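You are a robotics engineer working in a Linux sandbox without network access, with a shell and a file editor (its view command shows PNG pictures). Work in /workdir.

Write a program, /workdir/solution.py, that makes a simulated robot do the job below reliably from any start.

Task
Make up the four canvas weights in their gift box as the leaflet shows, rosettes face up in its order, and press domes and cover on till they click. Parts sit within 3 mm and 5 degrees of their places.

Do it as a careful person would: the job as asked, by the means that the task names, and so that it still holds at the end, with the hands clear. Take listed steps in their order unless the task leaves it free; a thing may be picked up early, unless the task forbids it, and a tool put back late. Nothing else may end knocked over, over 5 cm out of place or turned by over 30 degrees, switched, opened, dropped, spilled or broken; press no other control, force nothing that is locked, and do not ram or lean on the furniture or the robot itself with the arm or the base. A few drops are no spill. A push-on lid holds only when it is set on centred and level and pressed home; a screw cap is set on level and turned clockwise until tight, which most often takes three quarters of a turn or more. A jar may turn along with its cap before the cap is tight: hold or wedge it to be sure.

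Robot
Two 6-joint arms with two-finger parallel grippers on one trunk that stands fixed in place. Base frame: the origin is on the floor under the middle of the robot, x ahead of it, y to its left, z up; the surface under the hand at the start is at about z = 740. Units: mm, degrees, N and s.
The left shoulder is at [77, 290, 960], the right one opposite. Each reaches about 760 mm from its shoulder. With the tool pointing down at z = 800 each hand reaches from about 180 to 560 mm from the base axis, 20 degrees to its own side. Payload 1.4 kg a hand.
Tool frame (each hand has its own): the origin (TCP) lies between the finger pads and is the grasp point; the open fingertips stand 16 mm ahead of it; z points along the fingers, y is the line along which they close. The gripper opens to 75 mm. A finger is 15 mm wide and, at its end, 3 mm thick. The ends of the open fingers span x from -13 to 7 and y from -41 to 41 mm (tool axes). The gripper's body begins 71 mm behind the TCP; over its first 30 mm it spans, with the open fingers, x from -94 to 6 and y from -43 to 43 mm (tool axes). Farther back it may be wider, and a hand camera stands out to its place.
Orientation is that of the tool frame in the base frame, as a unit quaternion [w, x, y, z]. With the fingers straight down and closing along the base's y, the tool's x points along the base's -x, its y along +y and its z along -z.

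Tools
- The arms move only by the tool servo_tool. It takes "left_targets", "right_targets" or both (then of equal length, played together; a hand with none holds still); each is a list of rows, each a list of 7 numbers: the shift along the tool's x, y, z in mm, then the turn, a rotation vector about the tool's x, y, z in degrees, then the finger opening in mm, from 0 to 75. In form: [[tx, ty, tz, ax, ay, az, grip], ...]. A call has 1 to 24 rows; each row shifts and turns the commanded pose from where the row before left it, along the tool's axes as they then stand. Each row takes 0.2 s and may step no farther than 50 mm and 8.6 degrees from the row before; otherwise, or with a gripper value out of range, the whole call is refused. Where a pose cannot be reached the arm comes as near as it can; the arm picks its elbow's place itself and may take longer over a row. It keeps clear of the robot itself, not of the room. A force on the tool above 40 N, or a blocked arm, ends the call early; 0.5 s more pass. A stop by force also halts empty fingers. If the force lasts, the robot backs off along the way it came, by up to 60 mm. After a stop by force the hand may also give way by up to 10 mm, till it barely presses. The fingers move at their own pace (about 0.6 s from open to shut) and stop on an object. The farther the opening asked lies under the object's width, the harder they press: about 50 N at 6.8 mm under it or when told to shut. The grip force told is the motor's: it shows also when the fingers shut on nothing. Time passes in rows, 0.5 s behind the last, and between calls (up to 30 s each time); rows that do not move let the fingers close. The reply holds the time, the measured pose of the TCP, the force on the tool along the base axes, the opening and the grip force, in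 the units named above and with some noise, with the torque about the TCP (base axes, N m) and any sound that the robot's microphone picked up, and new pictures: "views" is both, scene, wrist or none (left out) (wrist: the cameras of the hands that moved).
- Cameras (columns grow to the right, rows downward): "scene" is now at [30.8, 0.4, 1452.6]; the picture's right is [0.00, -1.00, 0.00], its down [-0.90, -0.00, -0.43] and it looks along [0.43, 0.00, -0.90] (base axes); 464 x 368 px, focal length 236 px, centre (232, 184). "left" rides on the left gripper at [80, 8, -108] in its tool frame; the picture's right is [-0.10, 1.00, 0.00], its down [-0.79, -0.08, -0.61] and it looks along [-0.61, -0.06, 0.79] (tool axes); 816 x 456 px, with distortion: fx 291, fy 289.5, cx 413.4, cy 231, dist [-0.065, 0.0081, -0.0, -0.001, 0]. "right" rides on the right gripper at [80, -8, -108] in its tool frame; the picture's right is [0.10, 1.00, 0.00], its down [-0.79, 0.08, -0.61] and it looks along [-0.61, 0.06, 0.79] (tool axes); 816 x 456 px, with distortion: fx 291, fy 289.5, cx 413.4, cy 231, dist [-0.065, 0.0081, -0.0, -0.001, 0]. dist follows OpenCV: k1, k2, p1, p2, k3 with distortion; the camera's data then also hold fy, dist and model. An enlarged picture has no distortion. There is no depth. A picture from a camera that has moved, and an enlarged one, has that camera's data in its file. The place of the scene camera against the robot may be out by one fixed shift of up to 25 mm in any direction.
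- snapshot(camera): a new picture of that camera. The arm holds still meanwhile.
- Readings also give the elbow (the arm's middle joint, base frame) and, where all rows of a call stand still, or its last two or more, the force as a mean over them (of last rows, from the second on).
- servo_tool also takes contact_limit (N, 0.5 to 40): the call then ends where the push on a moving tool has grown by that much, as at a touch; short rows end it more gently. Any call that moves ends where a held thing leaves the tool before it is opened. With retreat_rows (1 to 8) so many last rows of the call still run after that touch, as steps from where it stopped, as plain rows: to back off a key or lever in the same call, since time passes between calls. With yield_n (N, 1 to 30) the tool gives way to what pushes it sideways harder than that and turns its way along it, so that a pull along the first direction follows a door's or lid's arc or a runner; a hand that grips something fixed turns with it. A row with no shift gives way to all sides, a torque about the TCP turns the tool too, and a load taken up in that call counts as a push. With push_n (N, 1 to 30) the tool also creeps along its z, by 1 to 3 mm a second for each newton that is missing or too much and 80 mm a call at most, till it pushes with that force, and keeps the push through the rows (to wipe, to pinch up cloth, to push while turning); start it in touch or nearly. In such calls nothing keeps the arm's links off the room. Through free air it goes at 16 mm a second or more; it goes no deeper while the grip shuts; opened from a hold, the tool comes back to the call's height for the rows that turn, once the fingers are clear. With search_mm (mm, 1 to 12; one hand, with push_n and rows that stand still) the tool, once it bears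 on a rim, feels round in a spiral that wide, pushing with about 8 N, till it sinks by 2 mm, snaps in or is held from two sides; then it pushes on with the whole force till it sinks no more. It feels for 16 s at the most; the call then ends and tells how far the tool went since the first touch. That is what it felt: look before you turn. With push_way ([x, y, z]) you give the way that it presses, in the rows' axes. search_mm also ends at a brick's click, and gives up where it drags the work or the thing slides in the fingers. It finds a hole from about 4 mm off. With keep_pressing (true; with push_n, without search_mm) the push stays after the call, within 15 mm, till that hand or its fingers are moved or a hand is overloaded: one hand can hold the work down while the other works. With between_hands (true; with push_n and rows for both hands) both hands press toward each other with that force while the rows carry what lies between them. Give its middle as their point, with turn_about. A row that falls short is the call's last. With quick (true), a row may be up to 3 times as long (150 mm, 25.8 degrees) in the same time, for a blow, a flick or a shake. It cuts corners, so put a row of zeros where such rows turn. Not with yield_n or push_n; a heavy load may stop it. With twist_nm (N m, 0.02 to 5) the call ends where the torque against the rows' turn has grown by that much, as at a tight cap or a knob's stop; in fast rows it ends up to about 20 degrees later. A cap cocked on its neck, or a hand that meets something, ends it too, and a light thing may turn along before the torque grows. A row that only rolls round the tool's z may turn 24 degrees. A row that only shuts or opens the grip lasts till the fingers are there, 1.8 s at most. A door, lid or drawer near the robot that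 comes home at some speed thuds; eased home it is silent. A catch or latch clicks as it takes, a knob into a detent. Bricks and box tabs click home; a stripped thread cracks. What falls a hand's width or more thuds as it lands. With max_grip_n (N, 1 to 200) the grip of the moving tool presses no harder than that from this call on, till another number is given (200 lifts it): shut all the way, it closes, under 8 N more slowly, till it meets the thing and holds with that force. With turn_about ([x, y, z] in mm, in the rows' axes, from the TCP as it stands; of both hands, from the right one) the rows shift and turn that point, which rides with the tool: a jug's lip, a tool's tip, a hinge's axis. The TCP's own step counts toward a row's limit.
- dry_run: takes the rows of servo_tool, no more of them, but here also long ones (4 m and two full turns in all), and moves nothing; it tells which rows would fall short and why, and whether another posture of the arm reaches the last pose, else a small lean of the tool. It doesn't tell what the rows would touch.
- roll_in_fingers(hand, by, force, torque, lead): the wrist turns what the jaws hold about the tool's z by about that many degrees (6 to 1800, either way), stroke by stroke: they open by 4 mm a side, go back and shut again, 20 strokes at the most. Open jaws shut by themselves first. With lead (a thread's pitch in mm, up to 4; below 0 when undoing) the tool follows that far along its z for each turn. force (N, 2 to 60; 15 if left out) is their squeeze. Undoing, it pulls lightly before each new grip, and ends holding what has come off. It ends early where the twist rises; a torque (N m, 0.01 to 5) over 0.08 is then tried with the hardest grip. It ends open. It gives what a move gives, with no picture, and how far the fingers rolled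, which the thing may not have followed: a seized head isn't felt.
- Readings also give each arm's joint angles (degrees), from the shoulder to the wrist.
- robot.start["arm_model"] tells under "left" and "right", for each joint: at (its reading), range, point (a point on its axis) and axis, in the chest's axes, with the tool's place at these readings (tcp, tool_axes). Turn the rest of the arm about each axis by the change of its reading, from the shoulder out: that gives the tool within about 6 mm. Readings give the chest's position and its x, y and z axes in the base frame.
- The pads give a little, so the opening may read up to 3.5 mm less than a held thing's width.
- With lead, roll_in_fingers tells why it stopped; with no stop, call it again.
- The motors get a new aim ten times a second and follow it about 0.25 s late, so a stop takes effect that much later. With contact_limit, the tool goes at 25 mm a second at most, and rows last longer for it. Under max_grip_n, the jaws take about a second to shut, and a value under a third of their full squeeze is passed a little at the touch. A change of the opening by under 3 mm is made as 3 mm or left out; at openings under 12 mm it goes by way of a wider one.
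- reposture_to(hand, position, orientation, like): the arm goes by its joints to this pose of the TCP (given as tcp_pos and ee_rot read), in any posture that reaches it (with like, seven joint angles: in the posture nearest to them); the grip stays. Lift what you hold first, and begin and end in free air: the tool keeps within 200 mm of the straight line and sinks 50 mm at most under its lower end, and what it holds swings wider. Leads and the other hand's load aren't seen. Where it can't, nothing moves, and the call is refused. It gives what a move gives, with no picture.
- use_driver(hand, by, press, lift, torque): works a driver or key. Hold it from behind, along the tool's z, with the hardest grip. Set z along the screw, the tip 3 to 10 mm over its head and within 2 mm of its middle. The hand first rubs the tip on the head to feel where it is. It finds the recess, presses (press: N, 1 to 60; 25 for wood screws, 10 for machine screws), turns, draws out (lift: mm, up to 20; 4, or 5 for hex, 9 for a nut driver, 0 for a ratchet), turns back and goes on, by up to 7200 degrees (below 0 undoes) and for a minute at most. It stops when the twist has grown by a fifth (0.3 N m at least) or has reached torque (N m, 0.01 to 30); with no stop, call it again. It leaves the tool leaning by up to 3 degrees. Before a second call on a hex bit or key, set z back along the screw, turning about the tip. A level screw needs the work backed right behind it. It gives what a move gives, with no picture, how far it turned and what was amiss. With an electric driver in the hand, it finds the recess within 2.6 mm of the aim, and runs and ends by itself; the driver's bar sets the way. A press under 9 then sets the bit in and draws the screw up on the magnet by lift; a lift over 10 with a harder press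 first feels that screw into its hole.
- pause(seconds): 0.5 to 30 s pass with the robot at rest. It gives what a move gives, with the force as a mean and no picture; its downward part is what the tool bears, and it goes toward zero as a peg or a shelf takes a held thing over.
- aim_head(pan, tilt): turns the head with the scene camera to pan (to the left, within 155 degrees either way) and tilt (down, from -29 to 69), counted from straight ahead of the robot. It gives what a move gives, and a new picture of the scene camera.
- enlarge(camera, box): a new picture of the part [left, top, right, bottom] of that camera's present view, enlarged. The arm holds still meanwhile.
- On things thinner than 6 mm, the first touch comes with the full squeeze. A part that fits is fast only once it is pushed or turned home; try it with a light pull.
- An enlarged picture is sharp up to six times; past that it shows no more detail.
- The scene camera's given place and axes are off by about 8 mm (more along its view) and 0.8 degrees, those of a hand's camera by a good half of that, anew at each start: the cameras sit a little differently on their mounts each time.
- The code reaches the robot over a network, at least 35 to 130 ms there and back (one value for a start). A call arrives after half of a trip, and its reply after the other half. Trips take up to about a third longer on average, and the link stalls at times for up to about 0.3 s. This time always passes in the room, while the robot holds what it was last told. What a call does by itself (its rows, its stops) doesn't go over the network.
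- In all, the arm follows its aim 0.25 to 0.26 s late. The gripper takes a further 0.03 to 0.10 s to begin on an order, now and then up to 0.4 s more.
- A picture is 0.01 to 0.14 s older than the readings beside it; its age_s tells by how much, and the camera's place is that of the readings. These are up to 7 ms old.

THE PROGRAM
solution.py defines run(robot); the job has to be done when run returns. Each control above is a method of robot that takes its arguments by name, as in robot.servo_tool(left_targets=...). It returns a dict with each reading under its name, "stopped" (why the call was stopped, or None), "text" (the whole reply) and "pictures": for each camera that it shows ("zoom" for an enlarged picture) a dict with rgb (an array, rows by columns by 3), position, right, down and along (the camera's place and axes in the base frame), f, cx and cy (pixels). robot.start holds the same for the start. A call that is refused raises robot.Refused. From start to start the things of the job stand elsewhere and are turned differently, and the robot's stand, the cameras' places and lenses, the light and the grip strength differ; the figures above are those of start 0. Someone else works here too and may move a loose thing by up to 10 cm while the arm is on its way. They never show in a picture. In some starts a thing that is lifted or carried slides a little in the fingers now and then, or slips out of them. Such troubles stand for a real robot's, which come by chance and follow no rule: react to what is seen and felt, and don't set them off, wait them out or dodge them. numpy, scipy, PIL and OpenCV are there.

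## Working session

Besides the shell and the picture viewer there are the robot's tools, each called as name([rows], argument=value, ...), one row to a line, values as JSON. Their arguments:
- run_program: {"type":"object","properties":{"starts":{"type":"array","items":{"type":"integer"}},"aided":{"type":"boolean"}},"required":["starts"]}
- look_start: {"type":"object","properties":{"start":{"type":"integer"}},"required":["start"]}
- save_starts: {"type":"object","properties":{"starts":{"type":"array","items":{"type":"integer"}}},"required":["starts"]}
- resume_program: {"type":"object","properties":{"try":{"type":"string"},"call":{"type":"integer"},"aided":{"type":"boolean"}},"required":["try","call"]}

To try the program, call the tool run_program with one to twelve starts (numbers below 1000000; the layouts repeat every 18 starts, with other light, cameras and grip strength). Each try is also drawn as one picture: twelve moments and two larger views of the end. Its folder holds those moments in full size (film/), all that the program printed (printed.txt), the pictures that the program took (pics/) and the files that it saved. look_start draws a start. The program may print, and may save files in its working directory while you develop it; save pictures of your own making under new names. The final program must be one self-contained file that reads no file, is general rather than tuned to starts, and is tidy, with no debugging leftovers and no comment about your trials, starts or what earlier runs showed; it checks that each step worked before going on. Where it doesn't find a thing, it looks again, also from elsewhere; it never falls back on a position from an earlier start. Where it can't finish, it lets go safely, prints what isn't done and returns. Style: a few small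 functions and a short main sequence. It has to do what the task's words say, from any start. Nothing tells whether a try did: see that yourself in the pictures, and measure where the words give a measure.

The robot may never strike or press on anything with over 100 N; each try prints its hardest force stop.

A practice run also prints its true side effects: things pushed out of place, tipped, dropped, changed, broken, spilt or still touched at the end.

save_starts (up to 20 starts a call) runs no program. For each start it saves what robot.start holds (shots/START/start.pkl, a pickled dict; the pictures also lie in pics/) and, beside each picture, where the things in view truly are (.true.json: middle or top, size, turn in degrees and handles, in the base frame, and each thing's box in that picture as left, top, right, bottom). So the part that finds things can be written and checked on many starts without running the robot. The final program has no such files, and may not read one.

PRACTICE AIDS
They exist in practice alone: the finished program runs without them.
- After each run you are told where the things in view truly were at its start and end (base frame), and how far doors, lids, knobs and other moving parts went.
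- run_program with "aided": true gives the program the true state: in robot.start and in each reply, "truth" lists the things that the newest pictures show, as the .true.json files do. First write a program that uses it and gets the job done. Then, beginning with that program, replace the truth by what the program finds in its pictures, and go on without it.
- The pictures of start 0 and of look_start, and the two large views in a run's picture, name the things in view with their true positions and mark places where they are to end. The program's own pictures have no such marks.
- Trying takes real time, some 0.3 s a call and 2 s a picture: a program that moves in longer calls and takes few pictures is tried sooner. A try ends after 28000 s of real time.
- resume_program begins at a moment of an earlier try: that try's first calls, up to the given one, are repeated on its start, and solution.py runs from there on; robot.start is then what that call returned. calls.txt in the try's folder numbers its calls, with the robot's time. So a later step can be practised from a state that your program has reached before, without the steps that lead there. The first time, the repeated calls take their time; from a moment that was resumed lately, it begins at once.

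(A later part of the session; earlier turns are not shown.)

View /tmp/m.jpg

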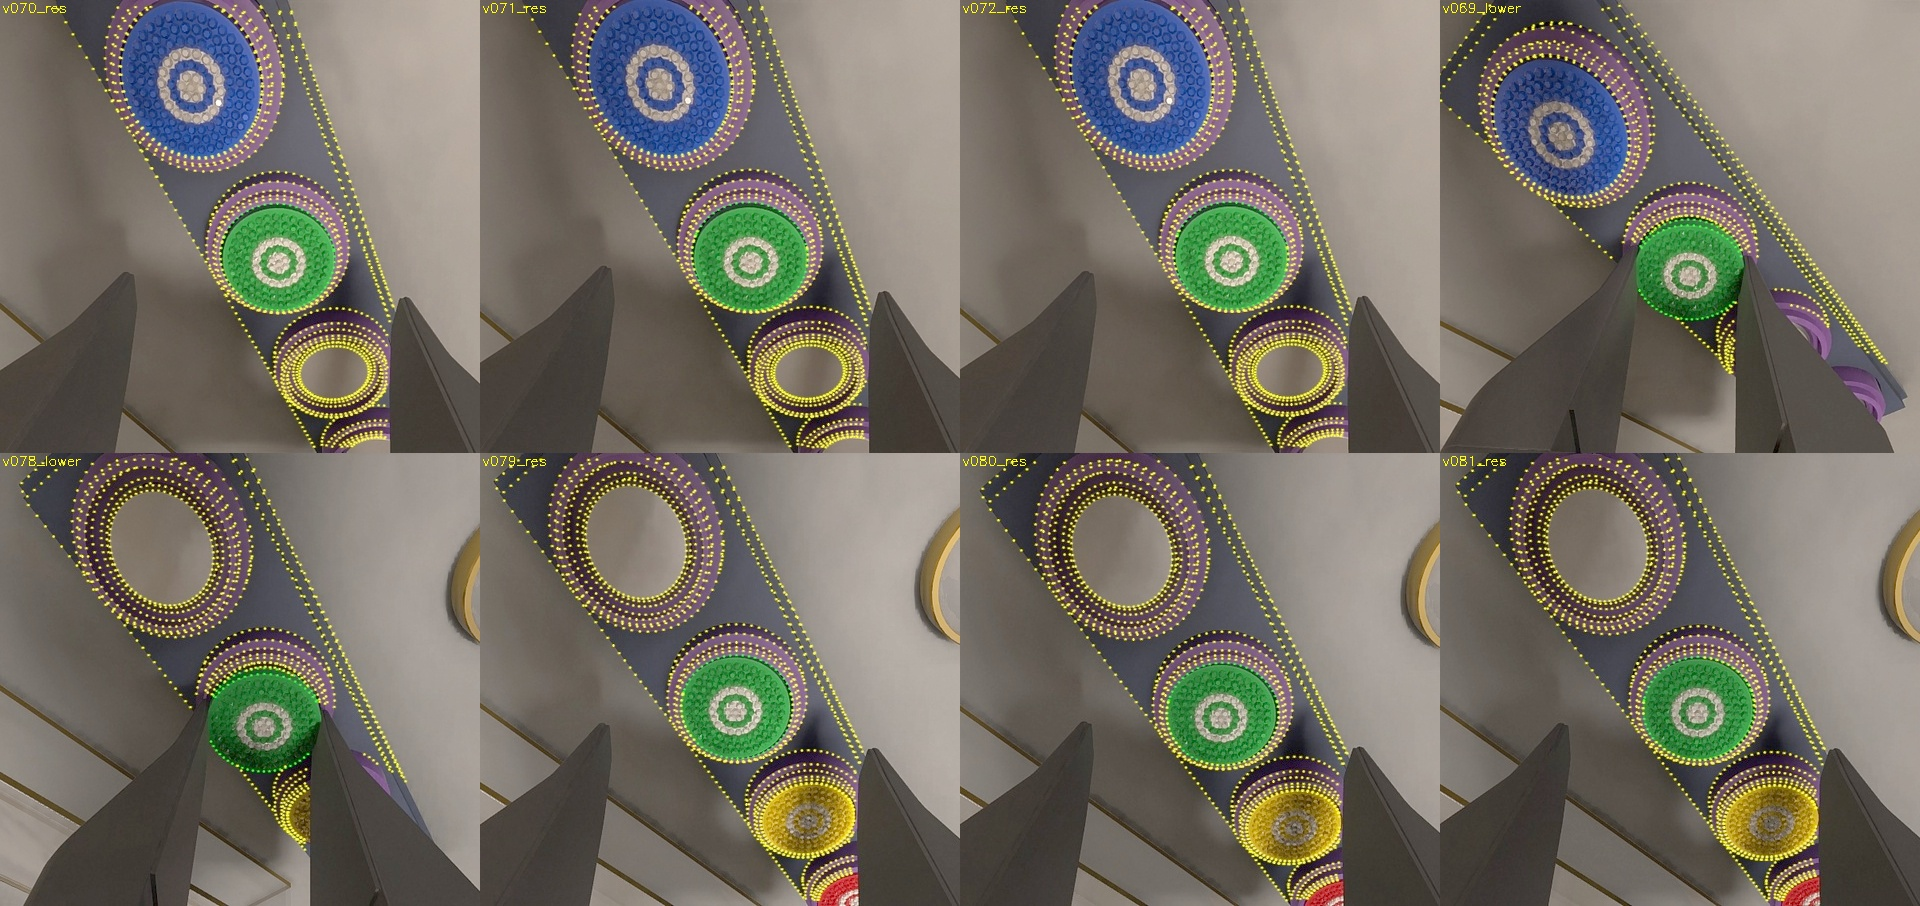

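```bash
cd /workdir && wc -l src/*.py && cat build.sh && cat src/a_geometry.py src/b_shapes.py
```

```text
   81 src/a_geometry.py
   85 src/b_shapes.py
  170 src/c_views.py
  288 src/d_arm.py
  102 src/e_find.py
  214 src/f_table.py
  216 src/g_job.py
   83 src/h_load.py
  175 src/i_round.py
  180 src/j_cover.py
   31 src/k_main.py
 1625 total
#!/bin/bash
# ./build.sh [extra files] -> dev build ; ./build.sh final -> stripped
cd /workdir
if [ "$1" = final ]; then cat src/*.py | grep -v '#D$' > solution.py; else cat src/*.py "$@" > solution.py; fi
python3 -c "import ast;ast.parse(open('/workdir/solution.py').read())"
"""Makes up four canvas weights in their gift box: shells, slugs, rosette discs, domes, cover.

The head camera finds the parts. The hand cameras calibrate the arms on the box and measure each
part before it is gripped, in the fingers and in its place. Units: mm, degrees, N.
"""
from collections import namedtuple
from itertools import permutations, product

import cv2
import numpy as np
from numpy.linalg import inv, norm
from scipy.ndimage import gaussian_filter1d
from scipy.optimize import least_squares
from scipy.spatial.transform import Rotation

TABLE = 740.0
UP = np.array([0.0, 0.0, 1.0])


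class Trouble(Exception):
    """A step did not work."""


# ---------------------------------------------------------------- poses

def pose(shift=(0, 0, 0), turn=(0, 0, 0)):
    """The 4 x 4 matrix of a shift and a rotation vector."""
    T = np.eye(4)
    T[:3, :3] = cv2.Rodrigues(np.radians(np.array(turn, float)))[0]
    T[:3, 3] = shift
    return T


def twist(T):
    """Shift and rotation vector of a pose, as six numbers."""
    return np.r_[T[:3, 3], Rotation.from_matrix(T[:3, :3]).as_rotvec(degrees=True)]


def apply(T, points):
    return np.asarray(points, float) @ T[:3, :3].T + T[:3, 3]


def heading(azimuth):
    return np.array([np.cos(np.radians(azimuth)), np.sin(np.radians(azimuth)), 0.0])


def azimuth_of(vector):
    return np.degrees(np.arctan2(vector[1], vector[0]))


def lean_of(T):
    return np.degrees(np.arccos(np.clip(T[2, 2], -1, 1)))


def level(T, z=None):
    """The same pose without its lean."""
    return pose([T[0, 3], T[1, 3], T[2, 3] if z is None else z], UP * azimuth_of(T[:3, 0]))


def hand_pose(tip, azimuth, tilt, side=0):
    """Fingertips at tip, the camera looking along azimuth, the fingers leaning that way by tilt and to its left by side."""
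    return pose(tip, UP * azimuth) @ pose(turn=(side, 0, 0)) @ pose(turn=(0, 180 - tilt, 0))


def raised(T, by):
    return pose(UP * by) @ T


def between(A, B, share):
    step = twist(inv(A) @ B) * share
    return A @ pose(step[:3], step[3:])


def variations(reach, step):
    """Poses on a grid round the identity; reach and step are each a shift and a rotation vector."""
    spans = [np.arange(-round(r / s), round(r / s) + 1) * s for r, s in zip(reach, np.broadcast_to(step, 6))]
    shifts = np.array(list(product(*spans[:3])))
    poses = np.array([pose(turn=turn) for turn in product(*spans[3:])])[:, None].repeat(len(shifts), 1)
    poses[:, :, :3, 3] = shifts
    return poses.reshape(-1, 4, 4)


# ---------------------------------------------------------------- shapes

def circle(radius, z, x=0.0):
    angle = np.arange(60) * np.pi / 30
    out = np.c_[np.cos(angle), np.sin(angle), 0 * angle]
    return np.c_[radius * out + [x, 0, z], np.cross(UP, out)]


def path(corners, spacing=3.0):
    """Points and tangents along straight lines through the corners."""
    pieces = []
    for a, b in zip(np.array(corners[:-1], float), np.array(corners[1:], float)):
        count = int(np.ceil(norm(b - a) / spacing))
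        share = (np.arange(count)[:, None] + 0.5) / count
        pieces.append(np.c_[a + share * (b - a), np.tile((b - a) / norm(b - a), (count, 1))])
    return np.vstack(pieces)


def rectangle(length, width, z):
    return path([(x * length / 2, y * width / 2, z) for x, y in ((-1, -1), (1, -1), (1, 1), (-1, 1), (-1, -1))])


class Shape:
    """The sharp edges of a thing, a test for points inside it and its round wall (radius, foot, top).
    The origin is the middle of its foot."""

    def __init__(self, edges, inside=None, wall=None):
        edges = np.vstack(edges)
        self.points, self.tangents, self.wall = edges[:, :3], edges[:, 3:], wall
        self.inside = inside or (lambda X: np.zeros(X.shape[:-1], bool))

    def edges(self, eye):
        """Points and tangents of the edges, with the flanks of the wall as seen from eye."""
        edges = [np.c_[self.points, self.tangents]]
        if self.wall and norm(eye[:2]) > 2 * self.wall[0]:
            radius, foot, top = self.wall
            for side in (-1, 1):
                flank = radius * heading(azimuth_of(eye) + side * np.degrees(np.arccos(radius / norm(eye[:2]))))
                edges.append(path([flank + UP * (foot + 1), flank + UP * (top - 1)], 1.5))
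        return np.hsplit(np.vstack(edges), 2)


def turned(corners, rings):
    """A round thing from its corners (radius, z) and solid rings (inner, outer, foot, top), the wall's first."""
    def inside(X):
        r, z = np.hypot(X[..., 0], X[..., 1]), X[..., 2]
        return np.any([(r >= a) & (r < b) & (z > foot) & (z < top) for a, b, foot, top in rings], axis=0)
    return Shape([circle(*corner) for corner in corners], inside, rings[0][1:])


def joined(parts):
    """One shape of several (shape, place)."""
    edges = [np.c_[apply(T, shape.points), shape.tangents @ T[:3, :3].T] for shape, T in parts]
    return Shape(edges, lambda X: np.any([shape.inside(apply(inv(T), X)) for shape, T in parts], axis=0))


def inside_box(X):
    x, y, z = abs(X[..., 0]), abs(X[..., 1]), X[..., 2]
    pocket = (np.hypot(abs(x - 56) - 28, y) < 24.4) & (z > 10)
    return ((x < 118) & (y < 30) & (z < 8) | (x < 113.6) & (y < 27.2) & (z < 16)) & ~pocket


def finger_outline(opening):
    outline = np.array([(-24.2, 0, -21.5), (-5.2, 0, -0.3), (5.1, 0, 0), (5.4, 2.8, 0.5), (5.8, 6.8, -23.1)])
    return Shape([path((outline + [0, opening / 2, 0]) * [1, side, 1], 1.0) for side in (-1, 1)])


POCKETS = (-84, -28, 28, 84)
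COLOURS = ("red", "yellow", "green", "blue")
BOX = Shape([rectangle(236, 60, 0), rectangle(236, 60, 8), rectangle(227.2, 54.4, 8), rectangle(227.2, 54.4, 16)]
            + [circle(r, z, x) for x in POCKETS for r, z in ((24.4, 16), (24.4, 10), (12, 10))], inside_box)
SHELL = turned([(24, 0), (24, 15), (21.2, 15), (21.2, 19.2), (20.4, 20), (18.9, 20), (18.9, 15), (16.5, 15)],
               [(16.5, 24, 0, 15), (0, 24, 0, 4), (15.5, 24, 4, 14), (18.9, 21.2, 15, 19.2), (18.9, 20.4, 19, 20)])
SLUG = turned([(14, 12), (15, 11), (15, 1)], [(0, 15, 1, 11), (0, 14, 0, 12)])
SLUG_FACE = Shape([circle(14, 12)])
DISC = turned([(18.5, 0), (18.5, 4)], [(0, 18.5, 0, 4)])
DOME = turned([(24, 0), (24, 10.5), (23.5, 11), (21.5, 11)],
              [(0, 24, 0, 10.5), (0, 23.5, 10, 11), (0, 20.5, 11, 13.5), (0, 17, 13, 16), (0, 10, 15, 18)])
COVER_SIZE = (232.4, 60.0, 40.9)
COVER = Shape([rectangle(*COVER_SIZE[:2], z) for z in (0, 3.2, COVER_SIZE[2] - 3.2, COVER_SIZE[2])])
COVER_BLOCK = np.array(list(product((-128, 128), (-40, 40), (-8, 41))))
COVER_ENDS = np.array([(-112, 0, 0), (112, 0, 0)])
LEAFLET = Shape([path([(45, -210, 96), (0, -210, 0), (0, 210, 0), (45, 210, 96)], 6)])
```

```bash
cd /workdir && cat src/c_views.py src/d_arm.py
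```

```text
# ---------------------------------------------------------------- pictures

# Ranges of hue (degrees), saturation and brightness (the table's is 1).
TINTS = {"red": (340, 372, 0.5, 1, 0.15, 9), "yellow": (38, 66, 0.5, 1, 0.3, 9), "green": (90, 165, 0.4, 1, 0.12, 9),
         "blue": (205, 240, 0.6, 1, 0.2, 9), "purple": (250, 305, 0.35, 1, 0.04, 9), "gold": (22, 60, 0.25, 1, 0.15, 1.2),
         "navy": (205, 250, 0.2, 0.62, 0.08, 0.9), "grey": (0, 360, 0, 0.2, 0.3, 9), "pale": (0, 360, 0, 0.42, 0.4, 9)}


def camera_pose(picture):
    T = pose(picture["position"])
    T[:3, :3] = Rotation.from_matrix(np.c_[picture["right"], picture["down"], picture["along"]]).as_matrix()
    return T


class View:
    """A picture with its camera's pose; free marks the pixels that the fingers do not hide."""

    def __init__(self, picture, correction=np.eye(4), white=None):
        self.image, self.white = picture["rgb"].astype(np.float32), white
        self.T = correction @ camera_pose(picture)
        self.focal = np.array([picture["f"], picture.get("fy", picture["f"])])
        self.centre = np.array([picture["cx"], picture["cy"]])
        self.barrel = picture.get("dist", (0, 0))[:2]
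        self.size = np.array(self.image.shape[1::-1])
        self.free = np.ones(self.image.shape[:2], np.float32)

    def project(self, points):
        X = apply(inv(self.T), points)
        xy = X[..., :2] / np.maximum(X[..., 2:], 1)
        r2 = np.minimum((xy ** 2).sum(-1, keepdims=True), 4)
        return xy * (1 + self.barrel[0] * r2 + self.barrel[1] * r2 ** 2) * self.focal + self.centre

    def scale(self, point):
        """Pixels per millimetre at a point."""
        return self.focal[0] / norm(point - self.T[:3, 3])

    def frame(self, points):
        """The box, within the picture, that holds these points."""
        pixels = self.project(points)
        low = np.clip(pixels.min(0), 0, self.size - 24)
        return [int(v) for v in np.r_[low, np.clip(pixels.max(0), low + 24, self.size)]]

    def hide(self, points):
        """Marks the pixels that a thing with these corners hides."""
        cv2.fillConvexPoly(self.free, cv2.convexHull(self.project(points).clip(-9000, 9000).astype(np.int32)), 0)

    def table_colour(self):
        colours = self.image[self.free > 0]
        return np.median(colours[colours.sum(1) >= np.median(colours.sum(1))], axis=0)

    def tint(self, name):
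        """Marks the pixels of this tint."""
        first, last, dull, rich, dark, bright = TINTS[name]
        white = self.table_colour() if self.white is None else self.white
        hue, saturation, value = cv2.split(cv2.cvtColor(np.float32(self.image / white), cv2.COLOR_RGB2HSV))
        return self.free * (((hue - first) % 360 <= last - first) & (saturation >= dull) & (saturation <= rich)
                            & (value >= dark) & (value <= bright))

    def tinted(self, name, points):
        """The share of these points that show this tint."""
        pixels = self.project(points)[None]
        return sample(self.tint(name), pixels).sum() / max(sample(self.free, pixels).sum(), 0.4 * len(points))

    def edge_offsets(self, pixels, normals, reach):
        """How far along each normal the nearest clear edge lies, and how clear it is (0 to 1)."""
        steps = np.arange(-reach - 3, reach + 3.01, 0.5)
        lines = pixels[:, None] + steps[:, None] * normals[:, None]
        profile = sum(sample(self.image, lines + aside * normals[:, None, ::-1] * [-1, 1]) for aside in (-1.5, 0, 1.5)) / 3
        slope = 2 * norm(gaussian_filter1d(profile, 2, axis=1, order=1), axis=2) / (profile.mean((1, 2))[:, None] + 25)
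        peak = (slope >= np.roll(slope, 1, 1)) & (slope > np.roll(slope, -1, 1)) & (abs(steps) <= reach) & (slope > 0.015)
        clear = peak * np.tanh(slope / 0.06)
        best = (clear * np.exp(-(steps / reach) ** 2)).argmax(1).clip(1, len(steps) - 2)
        a, b, c = (slope[np.arange(len(best)), best + k] for k in (-1, 0, 1))
        offsets = steps[best] + 0.25 * (a - c) / np.minimum(a - 2 * b + c, -1e-6)
        return offsets.clip(-reach, reach), clear[np.arange(len(best)), best]


def sample(image, pixels):
    return cv2.remap(image, pixels.astype(np.float32), None, cv2.INTER_LINEAR, borderMode=cv2.BORDER_CONSTANT)


def edge_field(image, blur):
    """Each pixel's edge direction as a vector of twice its angle, of length 0 (flat) to 1 (clear edge)."""
    smooth = cv2.GaussianBlur(image, (0, 0), 0.8)
    light = 8 * (smooth.mean(2, keepdims=True) + 25)
    gx, gy = cv2.Sobel(smooth, -1, 1, 0) / light, cv2.Sobel(smooth, -1, 0, 1) / light
    field = np.dstack([(gx * gx - gy * gy).sum(2), (2 * gx * gy).sum(2)])
    field /= (gx * gx + gy * gy).sum(2, keepdims=True) + 0.04 ** 2
    return cv2.GaussianBlur(field, (0, 0), blur)


def doubled(normals):
    return np.stack([normals[..., 0] ** 2 - normals[..., 1] ** 2, 2 * normals[..., 0] * normals[..., 1]], -1)


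def outline(view, shape, T, others=()):
    """The shape's edge points that the view shows, with their pixels and normals."""
    edges, tangents = shape.edges(apply(inv(T), view.T[:3, 3]))
    points = apply(T, edges)
    toward = view.T[:3, 3] - points
    steps = np.r_[0.3, np.arange(1, 20, 0.7), np.arange(20, 90, 1.5)]
    rays = points[:, None] + toward[:, None] / norm(toward, axis=1)[:, None, None] * steps[:, None]
    pixels = view.project(points)
    shown = (sample(view.free, pixels[None])[0] > 0.99) & ((pixels > 5) & (pixels < view.size - 6)).all(1)
    for other, place in [(shape, T), *others]:
        shown &= ~other.inside(apply(inv(place), rays)).any(1)
    along = view.project(apply(T, edges + 0.1 * tangents)) - pixels
    normals = along[:, ::-1] * [1, -1] / (norm(along, axis=1)[:, None] + 1e-9)
    return edges[shown], pixels[shown], normals[shown]


def align(views, shape, poses, others, step, count):
    """Of these poses, which lie step apart, so many distinct ones whose edges lie best on those in one view or several."""
    T, scores = poses[len(poses) // 2], np.zeros(len(poses))
    for view in np.atleast_1d(views):
        points, _, normals = outline(view, shape, T, others)
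        if len(points) < 12:
            continue
        keep = slice(None, None, len(points) // 150 + 1)
        field = edge_field(view.image, 0.4 * step * view.scale(T[:3, 3])) * view.free[..., None]
        for first in range(0, len(poses), 4000):
            some = poses[first:first + 4000]
            placed = points[keep] @ some[:, :3, :3].transpose(0, 2, 1) + some[:, None, :3, 3]
            scores[first:first + 4000] += (sample(field, view.project(placed)) * doubled(normals[keep])).sum((1, 2))
    found = []
    while len(found) < count and scores.max() > 0:
        found.append(poses[scores.argmax()])
        scores[norm(poses[:, :3, 3] - found[-1][:3, 3], axis=1) < 1.8 * step] = 0
    return found


def edge_misses(view, shape, T, others, reach):
    """For each edge point shown: how its pixel moves with T, how far the picture's edge is, how clear, and the reach in pixels."""
    points, pixels, normals = outline(view, shape, T, others)
    if len(points) < 12:
        return np.zeros((0, 9))
    reach = max(2.0, reach * view.scale(T[:3, 3]))
    moved = [view.project(apply(T @ pose(step[:3], step[3:]), points)) for step in 0.01 * np.eye(6)]
    slopes = 100 * ((np.array(moved) - pixels) * normals).sum(2).T
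    return np.column_stack([slopes, *view.edge_offsets(pixels, normals, reach), np.full(len(points), reach)])


def fit(views, shape, T, spread, others=(), reaches=(1.5, 1, 0.7, 0.5)):
    """Refines T on the edges in one view or several; spread says how far it may move.
    Returns the pose and the share of the outline that the pictures bear out."""
    prior, support = T, 0.0
    for reach in reaches:
        misses = np.vstack([edge_misses(view, shape, T, others, reach) for view in np.atleast_1d(views)])
        if not len(misses):
            return T, 0.0
        slopes, (offsets, clear, span) = misses[:, :6], misses[:, 6:].T
        stiff, away, step = np.diag(1 / np.square(spread)), twist(inv(prior) @ T), np.zeros(6)
        for softness in (1, 0.5, 0.25, 0.2):
            weights = 0.5 * clear ** 2 / (1 + ((slopes @ step - offsets) / (softness * span)) ** 2) ** 2
            step = np.linalg.solve(slopes.T * weights @ slopes + stiff, slopes.T * weights @ offsets - stiff @ away)
        T = T @ pose(step[:3], step[3:])
        support = np.mean((abs(slopes @ step - offsets) < 1.0) & (clear > 0))
    return T, support


def best_of(fits):
    return max(fits, key=lambda found: found[1])


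def match(views, shape, poses, spread, others=(), step=1.0, count=3, **options):
    """The best fit that starts from the middle one of these poses or from one of those that align best."""
    middle = poses[len(poses) // 2]
    starts = [T for T in align(views, shape, poses, others, step, count) if not np.array_equal(T, middle)]
    return best_of(fit(views, shape, T, spread, others, **options) for T in [middle, *starts])

# ---------------------------------------------------------------- arms

JOINTS = [0, 1, 3, 4, 5, 6]
TIP = pose((1, 0, 16))
CAMERA = np.array([79.0, 0.0, -124.0])
MARGINS = np.array([(2, -2), (2, -2), (18, -2), (2, -2), (2, -2), (2, -2)])
SLACK = np.array([0.35, 0.75, 0.5, 0.3, 0.45, 0.45])
GIVE = np.array([0.75, 0.85, 0.75, 3.8, 5.0, 5.0])
FINGER_PARTS = ([(-6, 0, 1), (6, 0, 1), (6, 3.5, 1), (-32, 0, -29), (8, 0, -29), (8, 8.5, -29)],
                [(-32, 0, -29), (8, 0, -29), (8, 8.5, -29), (-75, 0, -80), (15, 0, -80), (15, 45, -80)])
BODY_PARTS = (list(product((-94, 8), (-32, 25), (-80, -125))), list(product((-84, -4), (-32, 10), (-125, -260))))
HAND_BALLS = np.array([(x, side * y, z, radius) for x, y, z, radius in ((83, 9, -135, 26), (-17, 32, -59, 43), (-79, 44, -80, 30))
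                       for side in (-1, 1)])


def beam_gap(tip):
    """How far a hand keeps from the beam on which the two arms stand."""
    x, y, z = apply(tip, HAND_BALLS[:, :3]).T
    beyond = np.c_[x - 154, abs(y) - 422, abs(z - 829) - 23]
    return (norm(beyond.clip(0), axis=1) + beyond.max(1).clip(None, 0) - HAND_BALLS[:, 3]).min()


class Arm:
    """One arm. Poses are those of the fingertips, corrected for the errors of the joint readings."""

    def __init__(self, robot, side):
        self.robot, self.side, self.sign = robot, side, 1 if side == "left" else -1
        model, chest = robot.start["arm_model"][side], pose(robot.start["chest position"])
        chest[:3, :3] = np.transpose(robot.start["chest axes"])
        self.zero, self.limits = np.array(model["at"])[JOINTS], np.array(model["range"])[JOINTS]
        self.pivots = apply(chest, model["point"])[JOINTS]
        self.axes = np.array([axis / norm(axis) for axis in np.array(model["axis"])[JOINTS] @ chest[:3, :3].T])
        self.tool = chest @ pose(model["tcp"], Rotation.from_matrix(np.transpose(model["tool_axes"])).as_rotvec(degrees=True))
        self.offsets, self.stand, self.mount = np.zeros(6), np.eye(4), np.eye(4)
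        self.snaps, self.shunned = 0, []
        self.take(robot.start)
        self.command, self.opening = self.read, 75
        self.lens, self.first_read, self.white = robot.start["pictures"][side], self.read, None

    def take(self, reply):
        """Keeps the readings of a reply."""
        self.reply = reply
        self.snaps += any(word in str(reply.get("heard")) for word in ("snap", "click"))
        if extra(reply): note(**extra(reply))  #D
        self.read = pose(reply[self.side + "_tcp_pos"],
                         Rotation.from_quat(np.roll(reply[self.side + "_ee_rot"], -1)).as_rotvec(degrees=True))
        self.q = self.solve(self.read, np.array(reply[self.side + "_joint angles"])[JOINTS])[0]
        self.width, self.force = reply[self.side + "_grip_width"], np.array(reply[self.side + "_force"])

    def chain(self, q):
        """The tool's pose at these joint angles, with the joints' pivots and axes."""
        T, pivots, axes = np.eye(4), [], []
        for pivot, axis, angle in zip(self.pivots, self.axes, q - self.zero):
            pivots.append(apply(T, pivot))
            axes.append(T[:3, :3] @ axis)
            step = pose(turn=axis * angle)
            step[:3, 3] = pivot - step[:3, :3] @ pivot
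            T = T @ step
        return T @ self.tool, np.array(pivots), np.array(axes)

    def solve(self, goal, q, offsets=0):
        """The joint angles, from q on, that bring the tool nearest to goal, and by how much they miss it."""
        for _ in range(30):
            T, pivots, axes = self.chain(q + offsets)
            miss = np.r_[goal[:3, 3] - T[:3, 3], 200 * np.radians(twist(goal @ inv(T))[3:])]
            if norm(miss) < 0.02:
                break
            slopes = np.c_[np.cross(axes, T[:3, 3] - pivots), 200 * axes]
            step = np.degrees(slopes @ np.linalg.solve(slopes.T @ slopes + 25 * np.eye(6), miss))
            q = np.clip(q + step / max(1, abs(step).max() / 25), *self.limits.T)
        return q, norm(miss)

    def joints_for(self, goal, q=None):
        return self.solve(inv(self.stand) @ goal @ inv(TIP), self.q if q is None else q, self.offsets)

    def tip_at(self, q):
        return self.stand @ self.chain(q + self.offsets)[0] @ TIP

    @property
    def tip(self):
        return self.tip_at(self.q)

    @property
    def lead(self):
        """How far the command is ahead of each joint."""
        return self.solve(self.command, self.q)[0] - self.q

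    def strain(self, goal):
        """How awkward it is to reach goal: 0 is easy, infinite is out of reach or against the robot itself.
        Poses near those in which a step has failed count as harder."""
        shoulder = self.pivots[0, :2]
        if norm(goal[:2, 3] - shoulder) > 680 or norm(apply(goal, CAMERA)[:2] - shoulder) < 112 or beam_gap(goal) < -10:
            return np.inf
        q, miss = self.joints_for(goal, self.guess(goal))
        room, gap = min((q - self.limits[:, 0]).min(), (self.limits[:, 1] - q).min()), beam_gap(self.chain(q)[0] @ TIP)
        if miss > 0.3 or room < 4 or gap < 8 or not 28 < q[2] < 145:
            return np.inf
        failures = sum(norm(twist(inv(T) @ goal) / (60, 60, 60, 7, 7, 25)) < 1 for T in self.shunned)
        elbow = max(0, 0.15 * (60 - q[2]), 0.3 * (q[2] - 118))
        return elbow + 0.3 * max(0, 12 - room) + 0.2 * max(0, 25 - gap) + 0.01 * abs(q[5]) + 4 * failures

    # ---- moving

    def play(self, postures, **options):
        """Commands the joints through these postures."""
        rows = []
        for q in postures:
            goal = self.chain(np.clip(q, *(self.limits + MARGINS).T))[0]
            step = twist(inv(self.command) @ goal)
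            count = int(max(norm(step[:3]) / 45, norm(step[3:]) / 8)) + 1
            for left in range(count, 0, -1):
                following = between(self.command, goal, 1 / left)
                rows.append([*map(float, twist(inv(self.command) @ following)), float(self.opening)])
                self.command = following
        for first in range(0, len(rows), 24):
            self.take(self.robot.servo_tool(**{self.side + "_targets": rows[first:first + 24]}, **options))
            reason = self.reply["stopped"] or next((key for key in self.reply if "out of reach" in key), None)
            if reason:
                self.shunned.append(self.tip_at(postures[-1]))
                self.anchor(self.read)
                raise Trouble(f"the {self.side} arm stopped: {reason}")

    def anchor(self, command):
        """Commands a pose close by outright, since the steps of the rows add up to an error."""
        self.command = command
        orientation = np.roll(Rotation.from_matrix(command[:3, :3]).as_quat(), 1)
        try:
            self.take(self.robot.reposture_to(hand=self.side, position=command[:3, 3].tolist(), orientation=orientation.tolist(),
                                              like=self.reply[self.side + "_joint angles"]))
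        except self.robot.Refused as refusal:
            note("REFUSED", refusal)  #D
            pass

    def glide(self, *goals, step=30, **options):
        """Moves along straight lines through the goals, leading each joint by the slack of its friction."""
        q, here, postures = self.q, self.tip, []
        lead = np.clip(self.lead, -SLACK, SLACK)
        for goal in goals:
            way = twist(inv(here) @ goal)
            count = int(max(norm(way[:3]) / step, norm(way[3:]) / 7)) + 1
            for k in range(1, count + 1):
                following = self.joints_for(between(here, goal, k / count), q)[0]
                lead = np.clip(lead + (following - q) * SLACK / 0.06, -SLACK, SLACK)
                q = following
                postures.append(q + lead)
            here = goal
        self.play(postures, **options)

    def travel(self, goal, height):
        """Rises to height, swings over by the joints, clear of the beam, and comes down to goal."""
        ends = [T.copy() for T in (self.tip, goal)]
        for T in ends:
            T[2, 3] = max(T[2, 3], height)
        first = self.joints_for(ends[0])[0]
        last = self.joints_for(ends[1], self.guess(ends[1]))[0]
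        way = []
        for q in np.linspace(first, last, int(abs(last - first).max() / 6) + 2):
            T = self.tip_at(q)
            up = max(0, height - T[2, 3])
            way.append(pose((max(0, 15 - beam_gap(raised(self.chain(q)[0] @ TIP, up))), 0, up)) @ T)
        self.glide(*way, goal, step=40)
        self.anchor(self.command)

    def guess(self, goal):
        """A posture with the elbow up from which to solve for goal."""
        bearing = azimuth_of(goal[:3, 3] - self.pivots[0])
        roll = (azimuth_of(-goal[:3, 0]) - bearing + 180) % 360 - 180
        return np.clip([-bearing, 35, 75, 65, 90, roll], *self.limits.T)

    def settle(self, goal, within=(1.0, 1.0), points=((0, 0, 0),)):
        """Goes to goal until these points of the hand lie within so much of their places (sideways, in height).
        False if something is in the way."""
        for _ in range(10):
            miss = apply(goal, points) - apply(self.tip, points)
            sideways, height = norm(miss[:, :2], axis=1).max(), miss[:, 2].mean()
            if sideways < within[0] and abs(height) < within[1]:
                return True
            if max(sideways, abs(height)) > 6:
                self.glide(raised(goal, 2 * (height < -6)), step=8)
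            elif (abs(self.lead) > SLACK + 1.3)[2:].any():
                return False
            else:
                self.nudge(apply(self.tip, points), np.r_[miss[:, :2].ravel(), height * (abs(height) > within[1] / 2)])
        return max(sideways, abs(height)) < 3

    def nudge(self, points, shifts):
        """Shifts points of the hand sideways and their middle in height, by elbow and wrist, which have the least play."""
        _, pivots, axes = self.chain(self.q + self.offsets)
        moves = np.radians(np.cross(axes[2:], points[:, None] - pivots[2:]))
        slopes = np.vstack([*moves[..., :2].transpose(0, 2, 1), moves[..., 2].mean(0)])
        first = self.q + self.lead
        last = first + np.r_[0, 0, np.linalg.solve(slopes.T @ slopes + 0.03 * np.eye(4), slopes.T @ shifts)]
        self.play([(first + last) / 2, last])

    def lean_on(self, goals, force, aside=0):
        """Commands the soft joints beyond these poses, so that the tips pass through them pushing down with force, and aside."""
        q, postures = self.q, []
        for goal in goals:
            q = self.joints_for(goal, q)[0]
            T, pivots, axes = self.chain(q)
            torques = np.cross(axes, (T @ TIP)[:3, 3] - pivots) @ (aside - force * UP) / 1000
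            postures.append(q + GIVE * torques + SLACK * np.clip(5 * torques, -1, 1))
        self.play(postures)

    def grip(self, opening, force=200):
        """Opens or shuts the fingers, with the joints at rest in the middle of their slack."""
        self.anchor(self.read)
        self.opening = opening
        self.take(self.robot.servo_tool(**{self.side + "_targets": [[0.0] * 6 + [float(opening)]]}, max_grip_n=force))

    def release(self):
        """Opens the fingers a little and draws them back."""
        self.grip(min(75, self.width + 10))
        self.glide(self.tip @ pose(-30 * UP), step=8)

    def rise(self, by):
        self.glide(raised(self.tip, by), step=8)

    def park(self):
        goal = hand_pose((100, 560 * self.sign, 965), 80 * self.sign, 0)
        if norm(self.tip[:3, 3] - goal[:3, 3]) > 30:
            try:
                self.travel(goal, TABLE + 75)
            except Trouble:
                self.anchor(goal @ inv(TIP))

    # ---- seeing

    @property
    def correction(self):
        """From where the camera of this hand is said to be to where it is."""
        return self.tip @ self.mount @ inv(self.read @ TIP)

    def look(self, points=None):
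        """A picture of the hand's camera, enlarged on these points."""
        if points is None:
            picture = self.robot.snapshot(camera=self.side)["pictures"][self.side]
        else:
            box = View(self.lens, self.correction @ self.read @ inv(self.first_read)).frame(points)
            picture = self.robot.enlarge(camera=self.side, box=box)["pictures"]["zoom"]
        before = self.tip  #D
        self.read = camera_pose(picture) @ inv(camera_pose(self.lens)) @ self.first_read
        self.q = self.solve(self.read, self.q)[0]
        note(crept=norm((self.tip - before)[:3, 3]))  #D
        return self.masked(View(picture, self.correction, self.white), FINGER_PARTS)

    def masked(self, view, parts):
        for part, side in product(parts, (-1, 1)):
            view.hide(apply(self.tip, (np.array(part) + [0, self.width / 2, 0]) * [1, side, 1]))
        return view

    def find_fingers(self):
        """Learns from the fingertips in its picture how the camera sits on the hand."""
        view = self.look(apply(self.tip, list(product((-14, 14), (-55, 55), (-25, 12)))))
        view.free[:] = 1
        fingers = finger_outline(self.width)
        seen, support = match(view, fingers, self.tip @ variations((12, 9, 14, 0, 0, 0), 1), (5, 5, 5, 0.3, 0.3, 0.5))
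        if support > 0.6:
            self.mount = inv(seen) @ self.tip @ self.mount
        return support > 0.6

    def calibrate(self, sights, box, box_spread):
        """Fits joint offsets and stand so that all sights (joints, box as seen from the tips) show one level box."""
        def misses(x):
            self.offsets, self.stand = x[:6], pose(x[6:9], [*x[9:11], 0])
            found = box @ pose([*x[11:13], 0], UP * x[13])
            seen = [twist(inv(found) @ self.tip_at(q) @ T) / (1, 1, 1, 0.4, 0.25, 0.2) for q, T in sights]
            return np.r_[np.ravel(seen), x / (0.7, 0.7, 0.7, 4, 4, 4, 8, 8, 8, 0.7, 0.7, box_spread, box_spread, 5)]
        result = least_squares(misses, np.zeros(14), loss="soft_l1", f_scale=2)
        misses(result.x)
        return box @ pose([*result.x[11:13], 0], UP * result.x[13])


def hand_points(opening):
    """Points on the outside of a hand, in the frame of its fingertips."""
    sections = ((0, -5, 5, 3), (-8, -12, 6, 4), (-16, -20, 6, 6), (-24, -27, 7, 7), (-32, -34, 7, 10), (-45, -48, 8, 18), (-60, -65, 10, 28))
    fingers = [(x, side * (opening / 2 + y), z) for z, back, front, thick in sections
               for x in np.linspace(back, front, 6) for y in (0, thick) for side in (-1, 1)]
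    body = list(product((-96, -45, 12), (-55, 0, 55), (-87, -150, -240)))
    camera = CAMERA + np.array(list(product((-20, 0, 20), (-30, 0, 30), (-20, 20))))
    return np.vstack([fingers, body, camera])


def around(point, radius, below=0, above=20):
    """The corners of a block round a point."""
    return np.array(point) + list(product((-radius, radius), (-radius, radius), (-below, above)))
```

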